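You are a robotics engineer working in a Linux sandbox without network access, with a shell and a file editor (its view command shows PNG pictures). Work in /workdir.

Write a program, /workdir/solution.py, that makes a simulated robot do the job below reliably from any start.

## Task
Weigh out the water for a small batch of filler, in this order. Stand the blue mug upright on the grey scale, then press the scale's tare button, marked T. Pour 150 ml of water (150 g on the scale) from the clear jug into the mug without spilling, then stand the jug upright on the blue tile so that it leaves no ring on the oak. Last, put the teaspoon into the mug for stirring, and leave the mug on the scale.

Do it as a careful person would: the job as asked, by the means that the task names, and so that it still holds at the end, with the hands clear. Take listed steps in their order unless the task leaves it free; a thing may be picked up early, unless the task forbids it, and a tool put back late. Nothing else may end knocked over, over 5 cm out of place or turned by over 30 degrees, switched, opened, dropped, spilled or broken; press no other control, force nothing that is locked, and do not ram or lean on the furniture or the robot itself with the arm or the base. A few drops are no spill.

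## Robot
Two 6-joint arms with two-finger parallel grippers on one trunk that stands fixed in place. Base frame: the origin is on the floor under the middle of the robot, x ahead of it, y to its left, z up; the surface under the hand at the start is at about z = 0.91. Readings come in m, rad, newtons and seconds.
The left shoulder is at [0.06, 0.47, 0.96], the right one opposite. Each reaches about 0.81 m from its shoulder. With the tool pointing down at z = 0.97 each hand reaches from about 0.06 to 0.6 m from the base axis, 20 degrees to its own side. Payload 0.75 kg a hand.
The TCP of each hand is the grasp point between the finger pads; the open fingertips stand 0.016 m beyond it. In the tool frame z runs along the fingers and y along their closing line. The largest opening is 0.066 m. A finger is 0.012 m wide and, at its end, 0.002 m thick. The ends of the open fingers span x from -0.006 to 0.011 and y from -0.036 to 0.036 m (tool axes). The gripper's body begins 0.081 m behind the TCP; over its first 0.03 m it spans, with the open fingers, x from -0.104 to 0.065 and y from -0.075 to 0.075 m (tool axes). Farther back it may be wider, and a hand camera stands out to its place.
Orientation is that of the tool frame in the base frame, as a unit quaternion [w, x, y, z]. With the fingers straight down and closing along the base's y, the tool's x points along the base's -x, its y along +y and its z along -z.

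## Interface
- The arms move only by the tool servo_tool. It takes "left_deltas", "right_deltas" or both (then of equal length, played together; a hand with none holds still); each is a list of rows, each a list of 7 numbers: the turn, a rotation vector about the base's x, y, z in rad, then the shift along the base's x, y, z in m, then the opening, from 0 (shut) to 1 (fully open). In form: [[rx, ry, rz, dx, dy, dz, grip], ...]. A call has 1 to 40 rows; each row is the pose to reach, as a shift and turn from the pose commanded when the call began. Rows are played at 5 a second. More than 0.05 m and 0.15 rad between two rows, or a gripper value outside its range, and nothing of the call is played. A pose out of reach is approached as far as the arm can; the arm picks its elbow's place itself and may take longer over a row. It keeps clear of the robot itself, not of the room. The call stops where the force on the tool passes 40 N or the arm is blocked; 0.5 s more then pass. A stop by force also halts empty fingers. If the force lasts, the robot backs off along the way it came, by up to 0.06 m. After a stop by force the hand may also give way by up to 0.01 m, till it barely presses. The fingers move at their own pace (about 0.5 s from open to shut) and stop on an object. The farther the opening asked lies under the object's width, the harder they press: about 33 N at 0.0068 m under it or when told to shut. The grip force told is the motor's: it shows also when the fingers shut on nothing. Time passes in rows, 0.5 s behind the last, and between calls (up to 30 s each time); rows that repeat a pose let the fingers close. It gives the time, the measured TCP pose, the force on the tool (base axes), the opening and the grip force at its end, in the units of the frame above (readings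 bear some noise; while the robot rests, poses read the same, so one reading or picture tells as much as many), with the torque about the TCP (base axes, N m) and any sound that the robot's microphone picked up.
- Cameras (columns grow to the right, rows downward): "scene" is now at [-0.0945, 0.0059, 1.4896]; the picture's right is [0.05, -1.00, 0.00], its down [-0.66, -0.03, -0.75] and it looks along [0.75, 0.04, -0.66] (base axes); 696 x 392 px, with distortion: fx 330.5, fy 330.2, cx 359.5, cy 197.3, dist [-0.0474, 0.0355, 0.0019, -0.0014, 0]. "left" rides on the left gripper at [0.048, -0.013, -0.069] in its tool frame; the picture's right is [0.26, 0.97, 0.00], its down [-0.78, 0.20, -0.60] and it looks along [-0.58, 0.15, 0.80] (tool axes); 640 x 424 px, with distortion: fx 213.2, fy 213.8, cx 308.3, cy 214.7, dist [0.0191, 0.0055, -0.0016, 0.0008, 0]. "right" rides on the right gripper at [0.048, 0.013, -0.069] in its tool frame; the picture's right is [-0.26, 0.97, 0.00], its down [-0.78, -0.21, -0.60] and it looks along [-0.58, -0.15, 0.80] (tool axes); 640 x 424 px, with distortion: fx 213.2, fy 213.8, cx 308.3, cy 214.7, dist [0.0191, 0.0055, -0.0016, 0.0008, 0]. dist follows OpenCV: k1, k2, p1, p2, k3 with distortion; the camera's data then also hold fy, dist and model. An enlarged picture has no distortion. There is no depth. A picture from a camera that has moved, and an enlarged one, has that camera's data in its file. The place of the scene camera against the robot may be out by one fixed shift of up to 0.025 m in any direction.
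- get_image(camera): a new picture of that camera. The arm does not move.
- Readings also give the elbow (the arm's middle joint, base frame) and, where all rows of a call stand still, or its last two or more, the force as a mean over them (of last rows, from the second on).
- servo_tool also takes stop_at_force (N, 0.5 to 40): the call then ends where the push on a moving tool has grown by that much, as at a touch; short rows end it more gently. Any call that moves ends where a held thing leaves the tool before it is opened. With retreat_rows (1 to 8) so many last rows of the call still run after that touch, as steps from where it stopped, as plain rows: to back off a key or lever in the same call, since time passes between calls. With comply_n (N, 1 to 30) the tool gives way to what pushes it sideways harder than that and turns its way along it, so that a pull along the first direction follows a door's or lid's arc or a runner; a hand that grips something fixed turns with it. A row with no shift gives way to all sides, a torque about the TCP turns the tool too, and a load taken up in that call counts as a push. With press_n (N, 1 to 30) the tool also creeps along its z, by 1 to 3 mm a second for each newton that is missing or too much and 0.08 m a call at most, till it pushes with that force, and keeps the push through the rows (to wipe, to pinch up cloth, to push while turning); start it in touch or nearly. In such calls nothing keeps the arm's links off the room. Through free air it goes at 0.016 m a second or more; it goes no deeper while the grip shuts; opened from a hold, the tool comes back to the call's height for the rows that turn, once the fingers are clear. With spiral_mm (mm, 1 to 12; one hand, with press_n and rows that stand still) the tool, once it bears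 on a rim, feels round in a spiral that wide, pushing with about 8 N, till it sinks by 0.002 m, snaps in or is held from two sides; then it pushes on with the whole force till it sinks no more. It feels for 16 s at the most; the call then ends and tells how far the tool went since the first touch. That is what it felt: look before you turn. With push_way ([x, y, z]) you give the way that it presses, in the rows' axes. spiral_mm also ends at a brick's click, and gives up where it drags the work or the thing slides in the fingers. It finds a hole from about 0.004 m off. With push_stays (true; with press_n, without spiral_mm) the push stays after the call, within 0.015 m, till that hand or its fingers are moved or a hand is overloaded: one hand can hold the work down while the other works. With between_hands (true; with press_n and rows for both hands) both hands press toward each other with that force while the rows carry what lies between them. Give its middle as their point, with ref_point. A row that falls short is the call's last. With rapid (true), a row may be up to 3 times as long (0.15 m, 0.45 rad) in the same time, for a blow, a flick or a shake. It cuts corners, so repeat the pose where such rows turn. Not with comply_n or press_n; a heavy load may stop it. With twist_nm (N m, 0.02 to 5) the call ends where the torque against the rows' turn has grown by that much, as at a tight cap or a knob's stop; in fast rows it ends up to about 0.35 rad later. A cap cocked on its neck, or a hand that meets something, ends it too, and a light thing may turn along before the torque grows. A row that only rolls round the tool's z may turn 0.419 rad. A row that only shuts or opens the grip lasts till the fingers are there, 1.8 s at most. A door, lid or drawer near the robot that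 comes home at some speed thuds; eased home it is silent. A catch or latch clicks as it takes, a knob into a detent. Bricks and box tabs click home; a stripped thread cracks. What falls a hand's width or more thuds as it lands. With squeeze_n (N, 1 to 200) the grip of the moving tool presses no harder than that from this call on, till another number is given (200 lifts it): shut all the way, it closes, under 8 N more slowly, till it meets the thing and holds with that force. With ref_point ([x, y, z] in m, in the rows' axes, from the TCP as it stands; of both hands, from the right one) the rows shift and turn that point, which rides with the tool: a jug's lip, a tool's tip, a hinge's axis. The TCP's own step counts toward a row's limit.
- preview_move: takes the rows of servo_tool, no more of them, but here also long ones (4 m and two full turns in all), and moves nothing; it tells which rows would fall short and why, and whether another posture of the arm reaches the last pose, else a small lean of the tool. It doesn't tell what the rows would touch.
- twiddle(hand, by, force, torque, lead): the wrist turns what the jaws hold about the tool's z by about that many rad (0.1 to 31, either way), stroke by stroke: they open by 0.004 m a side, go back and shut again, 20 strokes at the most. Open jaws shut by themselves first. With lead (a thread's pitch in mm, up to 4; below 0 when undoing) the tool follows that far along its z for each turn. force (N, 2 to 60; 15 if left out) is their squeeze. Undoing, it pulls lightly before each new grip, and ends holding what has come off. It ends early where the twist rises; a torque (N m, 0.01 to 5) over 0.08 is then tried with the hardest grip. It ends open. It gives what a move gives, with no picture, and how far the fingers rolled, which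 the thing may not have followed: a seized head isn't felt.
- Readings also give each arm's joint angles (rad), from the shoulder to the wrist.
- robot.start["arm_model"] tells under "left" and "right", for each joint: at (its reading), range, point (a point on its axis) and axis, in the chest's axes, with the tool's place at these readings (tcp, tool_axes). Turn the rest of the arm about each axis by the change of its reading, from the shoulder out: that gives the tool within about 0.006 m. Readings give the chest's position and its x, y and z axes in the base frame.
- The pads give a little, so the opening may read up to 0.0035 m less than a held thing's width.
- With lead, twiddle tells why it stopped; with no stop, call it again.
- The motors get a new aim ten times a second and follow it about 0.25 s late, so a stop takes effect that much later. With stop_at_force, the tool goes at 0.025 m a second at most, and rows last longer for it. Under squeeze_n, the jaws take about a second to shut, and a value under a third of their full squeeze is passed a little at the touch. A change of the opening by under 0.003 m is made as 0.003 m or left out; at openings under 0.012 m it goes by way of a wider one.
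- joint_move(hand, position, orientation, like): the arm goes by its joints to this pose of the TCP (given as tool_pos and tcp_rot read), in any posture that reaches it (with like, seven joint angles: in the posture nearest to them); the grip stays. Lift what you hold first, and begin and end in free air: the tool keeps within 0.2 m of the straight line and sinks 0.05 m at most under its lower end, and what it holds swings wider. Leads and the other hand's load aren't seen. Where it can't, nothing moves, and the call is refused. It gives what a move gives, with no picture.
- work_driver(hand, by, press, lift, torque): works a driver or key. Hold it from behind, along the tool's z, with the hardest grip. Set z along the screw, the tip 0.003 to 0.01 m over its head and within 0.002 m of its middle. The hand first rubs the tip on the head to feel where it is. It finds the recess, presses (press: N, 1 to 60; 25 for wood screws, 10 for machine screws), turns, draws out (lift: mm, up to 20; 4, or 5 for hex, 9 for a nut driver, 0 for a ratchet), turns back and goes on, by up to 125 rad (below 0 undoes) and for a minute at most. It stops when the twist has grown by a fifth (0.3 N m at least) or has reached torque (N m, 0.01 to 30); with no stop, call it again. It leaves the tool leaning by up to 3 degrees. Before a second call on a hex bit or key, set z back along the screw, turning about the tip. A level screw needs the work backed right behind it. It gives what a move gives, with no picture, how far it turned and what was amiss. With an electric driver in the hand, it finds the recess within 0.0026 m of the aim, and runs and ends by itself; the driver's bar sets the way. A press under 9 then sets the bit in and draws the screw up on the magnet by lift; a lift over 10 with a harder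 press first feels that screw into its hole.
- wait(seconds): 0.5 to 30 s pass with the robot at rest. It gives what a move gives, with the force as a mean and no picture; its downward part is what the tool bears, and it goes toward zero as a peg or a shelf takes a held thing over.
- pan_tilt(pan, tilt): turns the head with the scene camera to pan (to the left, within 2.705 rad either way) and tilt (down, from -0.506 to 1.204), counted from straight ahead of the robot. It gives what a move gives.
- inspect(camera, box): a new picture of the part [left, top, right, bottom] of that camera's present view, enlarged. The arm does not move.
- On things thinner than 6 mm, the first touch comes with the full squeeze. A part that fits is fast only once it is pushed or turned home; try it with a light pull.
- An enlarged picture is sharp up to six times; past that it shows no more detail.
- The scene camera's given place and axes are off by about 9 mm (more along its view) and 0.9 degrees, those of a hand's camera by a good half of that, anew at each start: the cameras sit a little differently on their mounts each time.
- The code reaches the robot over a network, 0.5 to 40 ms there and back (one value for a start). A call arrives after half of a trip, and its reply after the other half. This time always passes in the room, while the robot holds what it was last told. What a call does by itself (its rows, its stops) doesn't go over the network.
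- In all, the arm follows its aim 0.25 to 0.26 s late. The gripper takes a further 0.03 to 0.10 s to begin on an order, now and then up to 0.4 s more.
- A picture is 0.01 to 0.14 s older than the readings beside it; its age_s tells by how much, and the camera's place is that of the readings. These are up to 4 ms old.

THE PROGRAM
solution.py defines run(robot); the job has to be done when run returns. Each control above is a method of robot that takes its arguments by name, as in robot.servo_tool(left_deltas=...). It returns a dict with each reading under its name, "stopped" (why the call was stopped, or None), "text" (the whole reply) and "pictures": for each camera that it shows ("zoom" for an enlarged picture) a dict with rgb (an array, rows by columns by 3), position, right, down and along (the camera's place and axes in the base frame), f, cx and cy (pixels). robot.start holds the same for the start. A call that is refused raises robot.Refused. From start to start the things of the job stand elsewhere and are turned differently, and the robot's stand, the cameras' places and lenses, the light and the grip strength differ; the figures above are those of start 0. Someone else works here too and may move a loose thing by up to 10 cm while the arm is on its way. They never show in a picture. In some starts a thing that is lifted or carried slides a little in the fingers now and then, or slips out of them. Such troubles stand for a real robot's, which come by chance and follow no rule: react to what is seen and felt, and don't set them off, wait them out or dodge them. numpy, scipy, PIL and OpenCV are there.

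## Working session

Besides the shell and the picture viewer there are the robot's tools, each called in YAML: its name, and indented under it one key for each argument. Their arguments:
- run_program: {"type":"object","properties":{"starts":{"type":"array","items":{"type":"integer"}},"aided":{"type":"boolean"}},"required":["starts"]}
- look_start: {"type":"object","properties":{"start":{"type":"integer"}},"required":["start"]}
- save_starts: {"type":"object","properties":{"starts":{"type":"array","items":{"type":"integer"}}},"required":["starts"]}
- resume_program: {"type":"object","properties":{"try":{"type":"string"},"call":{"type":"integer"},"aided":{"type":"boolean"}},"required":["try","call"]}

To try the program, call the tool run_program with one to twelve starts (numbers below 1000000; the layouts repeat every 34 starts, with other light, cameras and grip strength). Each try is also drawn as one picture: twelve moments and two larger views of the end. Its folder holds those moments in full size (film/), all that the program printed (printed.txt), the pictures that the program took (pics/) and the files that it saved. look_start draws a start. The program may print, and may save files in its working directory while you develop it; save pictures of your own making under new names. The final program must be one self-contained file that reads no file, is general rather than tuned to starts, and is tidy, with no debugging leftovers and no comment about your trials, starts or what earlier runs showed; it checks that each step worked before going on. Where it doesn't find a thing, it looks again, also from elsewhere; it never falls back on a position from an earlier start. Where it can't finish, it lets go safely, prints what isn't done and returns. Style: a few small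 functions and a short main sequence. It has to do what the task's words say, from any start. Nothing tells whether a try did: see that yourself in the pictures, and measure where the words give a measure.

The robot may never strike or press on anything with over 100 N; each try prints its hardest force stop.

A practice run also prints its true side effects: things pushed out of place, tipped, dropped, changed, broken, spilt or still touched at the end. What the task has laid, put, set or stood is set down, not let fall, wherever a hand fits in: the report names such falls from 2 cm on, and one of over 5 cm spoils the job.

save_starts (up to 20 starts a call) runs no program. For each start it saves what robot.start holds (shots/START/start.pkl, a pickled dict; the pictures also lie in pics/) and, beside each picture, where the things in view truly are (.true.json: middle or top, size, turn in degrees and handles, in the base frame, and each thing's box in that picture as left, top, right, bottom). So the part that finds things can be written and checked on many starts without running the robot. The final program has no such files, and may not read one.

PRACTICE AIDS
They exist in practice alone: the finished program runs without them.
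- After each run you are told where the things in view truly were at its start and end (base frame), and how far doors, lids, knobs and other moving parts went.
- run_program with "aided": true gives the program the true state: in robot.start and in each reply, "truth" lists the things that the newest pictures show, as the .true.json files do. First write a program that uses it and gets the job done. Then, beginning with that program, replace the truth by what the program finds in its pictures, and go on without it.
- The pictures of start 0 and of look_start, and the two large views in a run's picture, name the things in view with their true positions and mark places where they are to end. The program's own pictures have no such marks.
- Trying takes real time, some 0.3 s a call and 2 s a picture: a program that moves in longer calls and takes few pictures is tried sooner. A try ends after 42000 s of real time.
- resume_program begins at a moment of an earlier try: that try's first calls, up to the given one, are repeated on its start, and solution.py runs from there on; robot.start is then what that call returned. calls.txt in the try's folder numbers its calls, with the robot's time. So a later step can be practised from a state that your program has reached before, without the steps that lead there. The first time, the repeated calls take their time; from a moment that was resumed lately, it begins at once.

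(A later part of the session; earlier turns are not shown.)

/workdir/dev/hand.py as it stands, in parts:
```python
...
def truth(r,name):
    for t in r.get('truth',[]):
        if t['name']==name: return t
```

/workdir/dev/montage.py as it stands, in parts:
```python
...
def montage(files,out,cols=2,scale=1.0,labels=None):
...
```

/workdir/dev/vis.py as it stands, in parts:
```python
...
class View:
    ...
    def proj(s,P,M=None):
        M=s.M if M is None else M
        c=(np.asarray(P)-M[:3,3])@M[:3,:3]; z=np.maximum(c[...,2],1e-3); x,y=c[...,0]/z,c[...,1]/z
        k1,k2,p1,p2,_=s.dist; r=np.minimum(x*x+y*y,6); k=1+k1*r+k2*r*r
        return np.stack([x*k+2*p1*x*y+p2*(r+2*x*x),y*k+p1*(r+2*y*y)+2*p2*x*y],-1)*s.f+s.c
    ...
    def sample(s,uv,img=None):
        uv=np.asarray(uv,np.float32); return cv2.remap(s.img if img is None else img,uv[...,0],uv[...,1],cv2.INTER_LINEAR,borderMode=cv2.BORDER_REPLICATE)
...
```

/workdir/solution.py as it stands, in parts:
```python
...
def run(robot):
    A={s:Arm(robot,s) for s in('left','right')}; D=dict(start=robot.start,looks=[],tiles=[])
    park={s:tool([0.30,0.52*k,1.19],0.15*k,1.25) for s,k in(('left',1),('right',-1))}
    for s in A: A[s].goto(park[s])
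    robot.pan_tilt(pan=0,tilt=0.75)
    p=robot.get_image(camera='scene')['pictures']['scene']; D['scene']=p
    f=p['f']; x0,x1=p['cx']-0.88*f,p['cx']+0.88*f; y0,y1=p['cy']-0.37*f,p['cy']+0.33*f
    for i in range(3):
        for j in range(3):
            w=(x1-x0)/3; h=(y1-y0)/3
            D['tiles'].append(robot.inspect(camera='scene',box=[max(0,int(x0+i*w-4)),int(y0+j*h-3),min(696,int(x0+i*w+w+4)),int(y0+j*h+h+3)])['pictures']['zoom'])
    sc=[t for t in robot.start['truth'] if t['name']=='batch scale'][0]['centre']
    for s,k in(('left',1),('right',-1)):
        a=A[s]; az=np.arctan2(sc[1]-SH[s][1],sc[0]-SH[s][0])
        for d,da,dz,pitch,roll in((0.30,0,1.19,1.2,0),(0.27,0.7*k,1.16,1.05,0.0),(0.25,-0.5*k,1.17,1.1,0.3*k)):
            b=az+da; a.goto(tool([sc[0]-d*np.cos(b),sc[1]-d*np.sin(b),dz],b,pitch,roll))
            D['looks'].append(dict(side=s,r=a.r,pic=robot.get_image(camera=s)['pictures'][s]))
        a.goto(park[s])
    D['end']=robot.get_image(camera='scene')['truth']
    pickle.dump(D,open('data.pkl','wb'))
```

run_program:
  starts: [0,1,2,4,5,6,8,9,10,11]
  aided: true

```text
start 0: the program ran to its end; ended at 56 s after 28 calls; force stops 0; side effects: none; picture: runs/007_start0/film.png
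truly, at the start (base frame, m): mug middle [0.447, -0.3, 0.957], turned 163.0 degrees; batch scale middle [0.541, -0.045, 0.919], turned 100.0 degrees; batch scale tare button middle [0.616, 0.024, 0.929], slid to -0.0 (shut 0.0, open 0.002); gauging jug middle [0.391, 0.188, 0.97], turned -172.0 degrees; navy wall tile middle [0.629, 0.229, 0.914], turned 17.0 degrees; teaspoon middle [0.321, -0.019, 0.917], turned 156.0 degrees
truly, at the end (base frame, m): mug middle [0.447, -0.3, 0.957], turned 163.0 degrees; batch scale middle [0.541, -0.045, 0.919], turned 100.0 degrees; batch scale tare button middle [0.616, 0.024, 0.929], slid to -0.0 (shut 0.0, open 0.002); gauging jug middle [0.391, 0.188, 0.97], turned -172.0 degrees; navy wall tile middle [0.629, 0.229, 0.914], turned 17.0 degrees; teaspoon middle [0.321, -0.019, 0.917], turned 156.0 degrees
truly, parts that move: batch scale tare button slides from 0 (shut) to 2 (open) mm: -0 at the start, -0 to -0 on the way, -0 at the end
no ik

start 1: the program ran to its end; ended at 41 s after 25 calls; force stops 0; side effects: none; picture: runs/007_start1/film.png
truly, at the start (base frame, m): mug middle [0.743, -0.348, 0.957], turned -58.0 degrees; batch scale middle [0.65, -0.108, 0.919], turned -82.0 degrees; batch scale tare button middle [0.573, -0.175, 0.929], slid to -0.0 (shut 0.0, open 0.002); gauging jug middle [0.474, 0.128, 0.97], turned 154.0 degrees; navy wall tile middle [0.739, 0.156, 0.914], turned -83.0 degrees; teaspoon middle [0.442, -0.229, 0.917], turned -125.0 degrees
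truly, at the end (base frame, m): mug middle [0.743, -0.348, 0.957], turned -58.0 degrees; batch scale middle [0.65, -0.108, 0.919], turned -82.0 degrees; batch scale tare button middle [0.573, -0.175, 0.929], slid to -0.0 (shut 0.0, open 0.002); gauging jug middle [0.474, 0.128, 0.97], turned 154.0 degrees; navy wall tile middle [0.739, 0.156, 0.914], turned -83.0 degrees; teaspoon middle [0.442, -0.229, 0.917], turned -125.0 degrees
truly, parts that move: batch scale tare button slides from 0 (shut) to 2 (open) mm: -0 at the start, -0 to -0 on the way, -0 at the end
no ik
no ik
no ik

start 2: the program ran to its end; ended at 59 s after 29 calls; force stops 0; side effects: none; picture: runs/007_start2/film.png
truly, at the start (base frame, m): mug middle [0.417, -0.119, 0.957], turned 1.0 degrees; batch scale middle [0.541, 0.096, 0.919], turned -172.0 degrees; batch scale tare button middle [0.474, 0.173, 0.929], slid to -0.0 (shut 0.0, open 0.002); gauging jug middle [0.413, 0.383, 0.97], turned 120.0 degrees; navy wall tile middle [0.629, 0.314, 0.914], turned -140.0 degrees; teaspoon middle [0.284, 0.074, 0.917], turned -68.0 degrees
truly, at the end (base frame, m): mug middle [0.417, -0.119, 0.957], turned 1.0 degrees; batch scale middle [0.541, 0.096, 0.919], turned -172.0 degrees; batch scale tare button middle [0.474, 0.173, 0.929], slid to -0.0 (shut 0.0, open 0.002); gauging jug middle [0.413, 0.383, 0.97], turned 120.0 degrees; navy wall tile middle [0.629, 0.314, 0.914], turned -140.0 degrees; teaspoon middle [0.284, 0.074, 0.917], turned -68.0 degrees
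truly, parts that move: batch scale tare button slides from 0 (shut) to 2 (open) mm: -0 at the start, -0 to -0 on the way, -0 at the end
no ik
no ik

start 4: the program ran to its end; ended at 43 s after 26 calls; force stops 0; side effects: none; picture: runs/007_start4/film.png
truly, at the start (base frame, m): mug middle [0.605, -0.237, 0.957], turned 90.0 degrees; batch scale middle [0.647, -0.011, 0.919], turned -6.0 degrees; gauging jug middle [0.513, 0.315, 0.97], turned 152.0 degrees; navy wall tile middle [0.719, 0.349, 0.914], turned -38.0 degrees; teaspoon middle [0.448, 0.069, 0.917], turned -69.0 degrees
truly, at the end (base frame, m): mug middle [0.605, -0.237, 0.957], turned 90.0 degrees; batch scale middle [0.647, -0.011, 0.919], turned -6.0 degrees; batch scale tare button middle [0.692, -0.103, 0.929], slid to -0.0 (shut 0.0, open 0.002); gauging jug middle [0.513, 0.315, 0.97], turned 152.0 degrees; navy wall tile middle [0.719, 0.349, 0.914], turned -38.0 degrees; teaspoon middle [0.448, 0.069, 0.917], turned -69.0 degrees
truly, parts that move: batch scale tare button slides from 0 (shut) to 2 (open) mm: -0 at the start, -0 to -0 on the way, -0 at the end
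no ik
no ik
no ik
no ik

start 5: the program ran to its end; ended at 61 s after 28 calls; force stops 0; side effects: none; picture: runs/007_start5/film.png
truly, at the start (base frame, m): mug middle [0.39, -0.19, 0.957], turned -171.0 degrees; batch scale middle [0.58, 0.011, 0.919], turned -90.0 degrees; batch scale tare button middle [0.494, -0.044, 0.929], slid to -0.0 (shut 0.0, open 0.002); gauging jug middle [0.534, 0.182, 0.97], turned -129.0 degrees; navy wall tile middle [0.66, 0.335, 0.914], turned -172.0 degrees; teaspoon middle [0.364, -0.053, 0.917], turned 51.0 degrees
truly, at the end (base frame, m): mug middle [0.39, -0.19, 0.957], turned -171.0 degrees; batch scale middle [0.58, 0.011, 0.919], turned -90.0 degrees; batch scale tare button middle [0.494, -0.044, 0.929], slid to -0.0 (shut 0.0, open 0.002); gauging jug middle [0.534, 0.182, 0.97], turned -129.0 degrees; navy wall tile middle [0.66, 0.335, 0.914], turned -172.0 degrees; teaspoon middle [0.364, -0.053, 0.917], turned 51.0 degrees
truly, parts that move: batch scale tare button slides from 0 (shut) to 2 (open) mm: -0 at the start, -0 to -0 on the way, -0 at the end
no ik

start 6: the program ran to its end; ended at 74 s after 31 calls; force stops 0; side effects: none; picture: runs/007_start6/film.png
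truly, at the start (base frame, m): mug middle [0.309, -0.169, 0.957], turned 173.0 degrees; batch scale middle [0.455, 0.1, 0.919], turned -90.0 degrees; batch scale tare button middle [0.369, 0.045, 0.929], slid to -0.0 (shut 0.0, open 0.002); gauging jug middle [0.3, 0.328, 0.97], turned -46.0 degrees; navy wall tile middle [0.543, 0.265, 0.914], turned -170.0 degrees; teaspoon middle [0.3, 0.103, 0.917], turned 76.0 degrees
truly, at the end (base frame, m): mug middle [0.309, -0.169, 0.957], turned 173.0 degrees; batch scale middle [0.455, 0.1, 0.919], turned -90.0 degrees; batch scale tare button middle [0.369, 0.045, 0.929], slid to -0.0 (shut 0.0, open 0.002); gauging jug middle [0.3, 0.328, 0.97], turned -46.0 degrees; navy wall tile middle [0.543, 0.265, 0.914], turned -170.0 degrees; teaspoon middle [0.3, 0.103, 0.917], turned 76.0 degrees
truly, parts that move: batch scale tare button slides from 0 (shut) to 2 (open) mm: -0 at the start, -0 to -0 on the way, -0 at the end

start 8: the program ran to its end; ended at 40 s after 24 calls; force stops 0; side effects: none; picture: runs/007_start8/film.png
truly, at the start (base frame, m): mug middle [0.496, -0.168, 0.957], turned 86.0 degrees; batch scale middle [0.63, 0.006, 0.919], turned -90.0 degrees; batch scale tare button middle [0.544, -0.049, 0.929], slid to -0.0 (shut 0.0, open 0.002); gauging jug middle [0.462, 0.188, 0.97], turned 52.0 degrees; navy wall tile middle [0.673, 0.277, 0.914], turned -18.0 degrees; teaspoon middle [0.39, -0.03, 0.917], turned 78.0 degrees
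truly, at the end (base frame, m): mug middle [0.496, -0.168, 0.957], turned 86.0 degrees; batch scale middle [0.63, 0.006, 0.919], turned -90.0 degrees; batch scale tare button middle [0.544, -0.049, 0.929], slid to -0.0 (shut 0.0, open 0.002); gauging jug middle [0.462, 0.188, 0.97], turned 52.0 degrees; navy wall tile middle [0.673, 0.277, 0.914], turned -18.0 degrees; teaspoon middle [0.39, -0.03, 0.917], turned 78.0 degrees
truly, parts that move: batch scale tare button slides from 0 (shut) to 2 (open) mm: -0 at the start, -0 to -0 on the way, -0 at the end
no ik
no ik
no ik
no ik

start 9: the program ran to its end; ended at 59 s after 29 calls; force stops 0; side effects: none; picture: runs/007_start9/film.png
truly, at the start (base frame, m): mug middle [0.566, -0.098, 0.957], turned 1.0 degrees; batch scale middle [0.555, 0.09, 0.919], turned -158.0 degrees; batch scale tare button middle [0.472, 0.149, 0.929], slid to -0.0 (shut 0.0, open 0.002); gauging jug middle [0.38, 0.384, 0.97], turned 88.0 degrees; navy wall tile middle [0.682, 0.332, 0.914], turned -4.0 degrees; teaspoon middle [0.316, 0.06, 0.917], turned 145.0 degrees
truly, at the end (base frame, m): mug middle [0.566, -0.098, 0.957], turned 1.0 degrees; batch scale middle [0.555, 0.09, 0.919], turned -158.0 degrees; batch scale tare button middle [0.472, 0.149, 0.929], slid to -0.0 (shut 0.0, open 0.002); gauging jug middle [0.38, 0.384, 0.97], turned 88.0 degrees; navy wall tile middle [0.682, 0.332, 0.914], turned -4.0 degrees; teaspoon middle [0.316, 0.06, 0.917], turned 145.0 degrees
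truly, parts that move: batch scale tare button slides from 0 (shut) to 2 (open) mm: -0 at the start, -0 to -0 on the way, -0 at the end
no ik
no ik

start 10: the program ran to its end; ended at 67 s after 29 calls; force stops 0; side effects: none; picture: runs/007_start10/film.png
truly, at the start (base frame, m): mug middle [0.521, -0.221, 0.957], turned -173.0 degrees; batch scale middle [0.542, -0.028, 0.919], turned -77.0 degrees; batch scale tare button middle [0.471, -0.101, 0.929], slid to -0.0 (shut 0.0, open 0.002); gauging jug middle [0.4, 0.346, 0.97], turned 105.0 degrees; navy wall tile middle [0.577, 0.346, 0.914], turned 73.0 degrees; teaspoon middle [0.306, 0.04, 0.917], turned 175.0 degrees
truly, at the end (base frame, m): mug middle [0.521, -0.221, 0.957], turned -173.0 degrees; batch scale middle [0.542, -0.028, 0.919], turned -77.0 degrees; batch scale tare button middle [0.471, -0.101, 0.929], slid to -0.0 (shut 0.0, open 0.002); gauging jug middle [0.4, 0.346, 0.97], turned 105.0 degrees; navy wall tile middle [0.577, 0.346, 0.914], turned 73.0 degrees; teaspoon middle [0.306, 0.04, 0.917], turned 175.0 degrees
truly, parts that move: batch scale tare button slides from 0 (shut) to 2 (open) mm: -0 at the start, -0 to -0 on the way, -0 at the end

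start 11: the program ran to its end; ended at 69 s after 29 calls; force stops 0; side effects: none; picture: runs/007_start11/film.png
truly, at the start (base frame, m): mug middle [0.475, -0.155, 0.957], turned -171.0 degrees; batch scale middle [0.568, 0.038, 0.919], turned 106.0 degrees; batch scale tare button middle [0.636, 0.114, 0.929], slid to -0.0 (shut 0.0, open 0.002); gauging jug middle [0.381, 0.263, 0.97], turned 55.0 degrees; navy wall tile middle [0.695, 0.281, 0.914], turned -87.0 degrees; teaspoon middle [0.345, -0.004, 0.917], turned 123.0 degrees
truly, at the end (base frame, m): mug middle [0.475, -0.155, 0.957], turned -171.0 degrees; batch scale middle [0.568, 0.038, 0.919], turned 106.0 degrees; batch scale tare button middle [0.636, 0.114, 0.929], slid to -0.0 (shut 0.0, open 0.002); gauging jug middle [0.381, 0.263, 0.97], turned 55.0 degrees; navy wall tile middle [0.695, 0.281, 0.914], turned -87.0 degrees; teaspoon middle [0.345, -0.004, 0.917], turned 123.0 degrees
truly, parts that move: batch scale tare button slides from 0 (shut) to 2 (open) mm: -0 at the start, -0 to -0 on the way, -0 at the end
no ik
```

```bash
cd /workdir; sed -i 's/b=az+da; a.goto(tool(\[sc\[0\]-d\*np.cos(b),sc\[1\]-d\*np.sin(b),dz\],b,pitch,roll))/b=az+da*0.7; a.goto(tool([SH[s][0]+0.44*np.cos(az-da*0.4),SH[s][1]+0.44*np.sin(az-da*0.4),dz-0.02],b,pitch,roll))/' solution.py; grep -n "b=az" solution.py
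```

```text
19:            b=az+da*0.7; a.goto(tool([SH[s][0]+0.44*np.cos(az-da*0.4),SH[s][1]+0.44*np.sin(az-da*0.4),dz-0.02],b,pitch,roll))
```

run_program:
  starts: [37,41,12,13,14,15,16,17,18,19]
  aided: true

```text
start 37: the program ran to its end; ended at 54 s after 28 calls; force stops 0; side effects: none; picture: runs/008_start37/film.png
truly, at the start (base frame, m): mug middle [0.486, -0.212, 0.957], turned -142.0 degrees; batch scale middle [0.58, 0.006, 0.919], turned -90.0 degrees; batch scale tare button middle [0.494, -0.049, 0.929], slid to -0.0 (shut 0.0, open 0.002); gauging jug middle [0.425, 0.194, 0.97], turned -123.0 degrees; navy wall tile middle [0.682, 0.252, 0.914], turned -96.0 degrees; teaspoon middle [0.344, -0.086, 0.917], turned -54.0 degrees
truly, at the end (base frame, m): mug middle [0.486, -0.212, 0.957], turned -142.0 degrees; batch scale middle [0.58, 0.006, 0.919], turned -90.0 degrees; batch scale tare button middle [0.494, -0.049, 0.929], slid to -0.0 (shut 0.0, open 0.002); gauging jug middle [0.425, 0.194, 0.97], turned -123.0 degrees; navy wall tile middle [0.682, 0.252, 0.914], turned -96.0 degrees; teaspoon middle [0.344, -0.086, 0.917], turned -54.0 degrees
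truly, parts that move: batch scale tare button slides from 0 (shut) to 2 (open) mm: -0 at the start, -0 to -0 on the way, -0 at the end

start 41: the program ran to its end; ended at 64 s after 29 calls; force stops 0; side effects: none; picture: runs/008_start41/film.png
truly, at the start (base frame, m): mug middle [0.484, -0.277, 0.957], turned -44.0 degrees; batch scale middle [0.537, -0.001, 0.919], turned -89.0 degrees; batch scale tare button middle [0.452, -0.058, 0.929], slid to -0.0 (shut 0.0, open 0.002); gauging jug middle [0.372, 0.188, 0.97], turned 155.0 degrees; navy wall tile middle [0.603, 0.272, 0.914], turned 38.0 degrees; teaspoon middle [0.335, 0.042, 0.917], turned 97.0 degrees
truly, at the end (base frame, m): mug middle [0.484, -0.277, 0.957], turned -44.0 degrees; batch scale middle [0.537, -0.001, 0.919], turned -89.0 degrees; batch scale tare button middle [0.452, -0.058, 0.929], slid to -0.0 (shut 0.0, open 0.002); gauging jug middle [0.372, 0.188, 0.97], turned 155.0 degrees; navy wall tile middle [0.603, 0.272, 0.914], turned 38.0 degrees; teaspoon middle [0.335, 0.042, 0.917], turned 97.0 degrees
truly, parts that move: batch scale tare button slides from 0 (shut) to 2 (open) mm: -0 at the start, -0 to -0 on the way, -0 at the end

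start 12: the program ran to its end; ended at 54 s after 28 calls; force stops 0; side effects: none; picture: runs/008_start12/film.png
truly, at the start (base frame, m): mug middle [0.544, -0.248, 0.957], turned -139.0 degrees; batch scale middle [0.584, -0.027, 0.919], turned 163.0 degrees; batch scale tare button middle [0.557, 0.071, 0.929], slid to -0.0 (shut 0.0, open 0.002); gauging jug middle [0.403, 0.348, 0.97], turned 134.0 degrees; navy wall tile middle [0.756, 0.264, 0.914], turned 1.0 degrees; teaspoon middle [0.411, -0.065, 0.917], turned 118.0 degrees
truly, at the end (base frame, m): mug middle [0.544, -0.248, 0.957], turned -139.0 degrees; batch scale middle [0.584, -0.027, 0.919], turned 163.0 degrees; batch scale tare button middle [0.557, 0.071, 0.929], slid to -0.0 (shut 0.0, open 0.002); gauging jug middle [0.403, 0.348, 0.97], turned 134.0 degrees; navy wall tile middle [0.756, 0.264, 0.914], turned 1.0 degrees; teaspoon middle [0.411, -0.065, 0.917], turned 118.0 degrees
truly, parts that move: batch scale tare button slides from 0 (shut) to 2 (open) mm: -0 at the start, -0 to -0 on the way, -0 at the end

start 13: the program ran to its end; ended at 63 s after 29 calls; force stops 0; side effects: none; picture: runs/008_start13/film.png
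truly, at the start (base frame, m): mug middle [0.615, -0.343, 0.957], turned 26.0 degrees; batch scale middle [0.544, -0.098, 0.919], turned 6.0 degrees; batch scale tare button middle [0.607, -0.178, 0.929], slid to -0.0 (shut 0.0, open 0.002); gauging jug middle [0.513, 0.166, 0.97], turned -31.0 degrees; navy wall tile middle [0.681, 0.158, 0.914], turned -180.0 degrees; teaspoon middle [0.389, -0.174, 0.917], turned 112.0 degrees
truly, at the end (base frame, m): mug middle [0.615, -0.343, 0.957], turned 26.0 degrees; batch scale middle [0.544, -0.098, 0.919], turned 6.0 degrees; batch scale tare button middle [0.607, -0.178, 0.929], slid to -0.0 (shut 0.0, open 0.002); gauging jug middle [0.513, 0.166, 0.97], turned -31.0 degrees; navy wall tile middle [0.681, 0.158, 0.914], turned -180.0 degrees; teaspoon middle [0.389, -0.174, 0.917], turned 112.0 degrees
truly, parts that move: batch scale tare button slides from 0 (shut) to 2 (open) mm: -0 at the start, -0 to -0 on the way, -0 at the end

start 14: the program ran to its end; ended at 55 s after 28 calls; force stops 0; side effects: none; picture: runs/008_start14/film.png
truly, at the start (base frame, m): mug middle [0.375, -0.242, 0.957], turned -115.0 degrees; batch scale middle [0.526, -0.039, 0.919], turned 8.0 degrees; gauging jug middle [0.313, 0.162, 0.97], turned 150.0 degrees; navy wall tile middle [0.611, 0.272, 0.914], turned 88.0 degrees; teaspoon middle [0.383, -0.076, 0.917], turned -96.0 degrees
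truly, at the end (base frame, m): mug middle [0.375, -0.242, 0.957], turned -115.0 degrees; batch scale middle [0.526, -0.039, 0.919], turned 8.0 degrees; batch scale tare button middle [0.592, -0.117, 0.929], slid to -0.0 (shut 0.0, open 0.002); gauging jug middle [0.313, 0.162, 0.97], turned 150.0 degrees; navy wall tile middle [0.611, 0.272, 0.914], turned 88.0 degrees; teaspoon middle [0.383, -0.076, 0.917], turned -96.0 degrees
truly, parts that move: batch scale tare button slides from 0 (shut) to 2 (open) mm: -0 at the start, -0 to -0 on the way, -0 at the end

start 15: the program ran to its end; ended at 64 s after 30 calls; force stops 0; side effects: none; picture: runs/008_start15/film.png
truly, at the start (base frame, m): mug middle [0.462, -0.336, 0.957], turned 90.0 degrees; batch scale middle [0.438, -0.09, 0.919], turned 6.0 degrees; batch scale tare button middle [0.501, -0.17, 0.929], slid to -0.0 (shut 0.0, open 0.002); gauging jug middle [0.353, 0.131, 0.97], turned -51.0 degrees; navy wall tile middle [0.642, 0.173, 0.914], turned 151.0 degrees; teaspoon middle [0.289, -0.157, 0.917], turned 87.0 degrees
truly, at the end (base frame, m): mug middle [0.462, -0.336, 0.957], turned 90.0 degrees; batch scale middle [0.438, -0.09, 0.919], turned 6.0 degrees; batch scale tare button middle [0.501, -0.17, 0.929], slid to -0.0 (shut 0.0, open 0.002); gauging jug middle [0.353, 0.131, 0.97], turned -51.0 degrees; navy wall tile middle [0.642, 0.173, 0.914], turned 151.0 degrees; teaspoon middle [0.289, -0.157, 0.917], turned 87.0 degrees
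truly, parts that move: batch scale tare button slides from 0 (shut) to 2 (open) mm: -0 at the start, -0 to -0 on the way, -0 at the end

start 16: the program ran to its end; ended at 63 s after 29 calls; force stops 0; side effects: none; picture: runs/008_start16/film.png
truly, at the start (base frame, m): mug middle [0.532, -0.305, 0.957], turned -45.0 degrees; batch scale middle [0.535, -0.021, 0.919], turned -88.0 degrees; batch scale tare button middle [0.451, -0.079, 0.929], slid to -0.0 (shut 0.0, open 0.002); gauging jug middle [0.411, 0.179, 0.97], turned -168.0 degrees; navy wall tile middle [0.607, 0.211, 0.914], turned 71.0 degrees; teaspoon middle [0.364, -0.222, 0.917], turned 73.0 degrees
truly, at the end (base frame, m): mug middle [0.532, -0.305, 0.957], turned -45.0 degrees; batch scale middle [0.535, -0.021, 0.919], turned -88.0 degrees; batch scale tare button middle [0.451, -0.079, 0.929], slid to -0.0 (shut 0.0, open 0.002); gauging jug middle [0.411, 0.179, 0.97], turned -168.0 degrees; navy wall tile middle [0.607, 0.211, 0.914], turned 71.0 degrees; teaspoon middle [0.364, -0.222, 0.917], turned 73.0 degrees
truly, parts that move: batch scale tare button slides from 0 (shut) to 2 (open) mm: -0 at the start, -0 to -0 on the way, -0 at the end

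start 17: the program ran to its end; ended at 62 s after 29 calls; force stops 0; side effects: none; picture: runs/008_start17/film.png
truly, at the start (base frame, m): mug middle [0.672, -0.342, 0.957], turned 56.0 degrees; batch scale middle [0.615, -0.1, 0.919], turned -90.0 degrees; batch scale tare button middle [0.529, -0.155, 0.929], slid to -0.0 (shut 0.0, open 0.002); gauging jug middle [0.432, 0.082, 0.97], turned -165.0 degrees; navy wall tile middle [0.755, 0.182, 0.914], turned 162.0 degrees; teaspoon middle [0.445, -0.257, 0.917], turned -100.0 degrees
truly, at the end (base frame, m): mug middle [0.672, -0.342, 0.957], turned 56.0 degrees; batch scale middle [0.615, -0.1, 0.919], turned -90.0 degrees; batch scale tare button middle [0.529, -0.155, 0.929], slid to -0.0 (shut 0.0, open 0.002); gauging jug middle [0.432, 0.082, 0.97], turned -165.0 degrees; navy wall tile middle [0.755, 0.182, 0.914], turned 162.0 degrees; teaspoon middle [0.445, -0.257, 0.917], turned -100.0 degrees
truly, parts that move: batch scale tare button slides from 0 (shut) to 2 (open) mm: -0 at the start, -0 to -0 on the way, -0 at the end

start 18: the program ran to its end; ended at 53 s after 28 calls; force stops 0; side effects: none; picture: runs/008_start18/film.png
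truly, at the start (base frame, m): mug middle [0.593, -0.295, 0.957], turned 135.0 degrees; batch scale middle [0.64, 0.052, 0.919], turned -20.0 degrees; batch scale tare button middle [0.662, -0.048, 0.929], slid to -0.0 (shut 0.0, open 0.002); gauging jug middle [0.441, 0.298, 0.97], turned 83.0 degrees; navy wall tile middle [0.752, 0.325, 0.914], turned 23.0 degrees; teaspoon middle [0.416, 0.1, 0.917], turned 56.0 degrees
truly, at the end (base frame, m): mug middle [0.593, -0.295, 0.957], turned 135.0 degrees; batch scale middle [0.64, 0.052, 0.919], turned -20.0 degrees; batch scale tare button middle [0.662, -0.048, 0.929], slid to -0.0 (shut 0.0, open 0.002); gauging jug middle [0.441, 0.298, 0.97], turned 83.0 degrees; navy wall tile middle [0.752, 0.325, 0.914], turned 23.0 degrees; teaspoon middle [0.416, 0.1, 0.917], turned 56.0 degrees
truly, parts that move: batch scale tare button slides from 0 (shut) to 2 (open) mm: -0 at the start, -0 to -0 on the way, -0 at the end

start 19: the program ran to its end; ended at 58 s after 29 calls; force stops 0; side effects: none; picture: runs/008_start19/film.png
truly, at the start (base frame, m): mug middle [0.448, -0.417, 0.957], turned 116.0 degrees; batch scale middle [0.537, -0.168, 0.919], turned -104.0 degrees; batch scale tare button middle [0.44, -0.201, 0.929], slid to -0.0 (shut 0.0, open 0.002); gauging jug middle [0.377, 0.064, 0.97], turned -9.0 degrees; navy wall tile middle [0.644, 0.009, 0.914], turned -8.0 degrees; teaspoon middle [0.332, -0.351, 0.917], turned 100.0 degrees
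truly, at the end (base frame, m): mug middle [0.448, -0.417, 0.957], turned 116.0 degrees; batch scale middle [0.537, -0.168, 0.919], turned -104.0 degrees; batch scale tare button middle [0.44, -0.201, 0.929], slid to -0.0 (shut 0.0, open 0.002); gauging jug middle [0.377, 0.064, 0.97], turned -9.0 degrees; navy wall tile middle [0.644, 0.009, 0.914], turned -8.0 degrees; teaspoon middle [0.332, -0.351, 0.917], turned 100.0 degrees
truly, parts that move: batch scale tare button slides from 0 (shut) to 2 (open) mm: -0 at the start, -0 to -0 on the way, -0 at the end
```

```bash
cd /workdir; cat > dev/fake.py <<'E'
import numpy as np, cv2, pickle, glob
RUNS=sorted(glob.glob('/workdir/runs/00[78]_start*'),key=lambda r:int(r.split('start')[1]))
class Fake:
    Refused=RuntimeError
    def __init__(s,run):
        s.D=D=pickle.load(open(run+'/data.pkl','rb')); s.start=D['start']; s.name=run.split('start')[1]; p=s.p=D['scene']
        s.truth={t['name']:t for t in D['end']}
        s.k=4; s.F=p['f']*s.k; s.C=np.array([p['cx'],p['cy']])*s.k; W,H=696*s.k,392*s.k
        K=np.array([[p['f'],0,p['cx']],[0,p['fy'],p['cy']],[0,0,1]]); N=np.array([[s.F,0,s.C[0]],[0,s.F,s.C[1]],[0,0,1]])
        s.big=cv2.remap(p['rgb'],*cv2.initUndistortRectifyMap(K,p['dist'],None,N,(W,H),cv2.CV_32FC1),cv2.INTER_CUBIC)
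        for z in D['tiles']:
            a=s.F/z['f']; A=np.array([[a,0,s.C[0]-a*z['cx']],[0,a,s.C[1]-a*z['cy']]])
            m=cv2.warpAffine(np.full(z['rgb'].shape[:2],255,np.uint8),A,(W,H))==255
            s.big[m]=cv2.warpAffine(z['rgb'],A,(W,H),flags=cv2.INTER_CUBIC,borderMode=cv2.BORDER_REPLICATE)[m]
        s.count=0
    def pan_tilt(s,**k): return s.start
    def get_image(s,camera): return dict(pictures={'scene':s.p})
    def inspect(s,camera,box):
        s.count+=1
        l,t,r,b=box; k=min(696/(r-l),390/(b-t)); f=s.p['f']*k; c=np.array([347.5,194.5])-(np.array([l+r,t+b])/2-[s.p['cx'],s.p['cy']])*k
        a=f/s.F; src=s.big if a>0.7 else cv2.GaussianBlur(s.big,(0,0),0.4/a)
        im=cv2.warpAffine(src,np.array([[a,0,c[0]-a*s.C[0]],[0,a,c[1]-a*s.C[1]]]),(696,390),flags=cv2.INTER_CUBIC)
        z={q:s.p[q] for q in('position','right','down','along')}; z.update(f=f,cx=c[0],cy=c[1],rgb=im)
        return dict(pictures={'zoom':z})
E
cat > dev/t9.py <<'E'
import sys; sys.path.insert(0,'dev')
from models import *; from fake import *; from montage import montage
ims=[]
for run in RUNS[::2][:9]:
    R=Fake(run); p=R.p; f=p['f']
    v=View(R.inspect('scene',[p['cx']-0.75*f,p['cy']-0.4*f,p['cx']+0.75*f,p['cy']+0.36*f])['pictures']['zoom'])
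    L=cv2.GaussianBlur(np.log(v.rgb.astype(np.float32)+4),(0,0),1); b=L[...,2]-L[...,0]; w=np.median(b[100:300,200:500]); print(R.name,w,[ (n[-4:],round(float(np.median(v.sample(v.proj(np.array(t['centre'])+np.random.randn(200,3)*0.008)[None],b))-w),2)) for n,t in R.truth.items() if 'button' not in n])
    c=cv2.applyColorMap(np.clip((b-w+0.3)*150,0,255).astype(np.uint8),cv2.COLORMAP_TURBO); ims.append(c[30:360,40:660])
montage(ims,'dev/m1.png',3,0.8)
E
python3 dev/t9.py
```

```text
0 -0.35646176 [('mug', 2.05), ('cale', 0.4), (' jug', 0.49), ('tile', 0.78), ('poon', 0.07)]
2 -0.3352034 [('mug', 2.06), ('cale', 0.35), (' jug', 0.49), ('tile', 0.66), ('poon', 0.05)]
5 -0.31863868 [('mug', 1.76), ('cale', 0.31), (' jug', 0.48), ('tile', 0.68), ('poon', 0.01)]
8 -0.25894213 [('mug', 2.08), ('cale', 0.36), (' jug', 0.52), ('tile', 0.65), ('poon', 0.02)]
10 -0.37617934 [('mug', 2.08), ('cale', 0.39), (' jug', 0.26), ('tile', 0.56), ('poon', 0.1)]
12 -0.31829572 [('mug', 2.05), ('cale', 0.4), (' jug', 0.51), ('tile', 0.85), ('poon', -0.01)]
14 -0.33068752 [('mug', 1.45), ('cale', 0.32), (' jug', 0.56), ('tile', 0.7), ('poon', 0.03)]
16 -0.4031105 [('mug', 1.87), ('cale', 0.45), (' jug', 0.49), ('tile', 0.64), ('poon', 0.01)]
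18 -0.38839447 [('mug', 2.06), ('cale', 0.41), (' jug', 0.6), ('tile', 0.78), ('poon', 0.05)]
```

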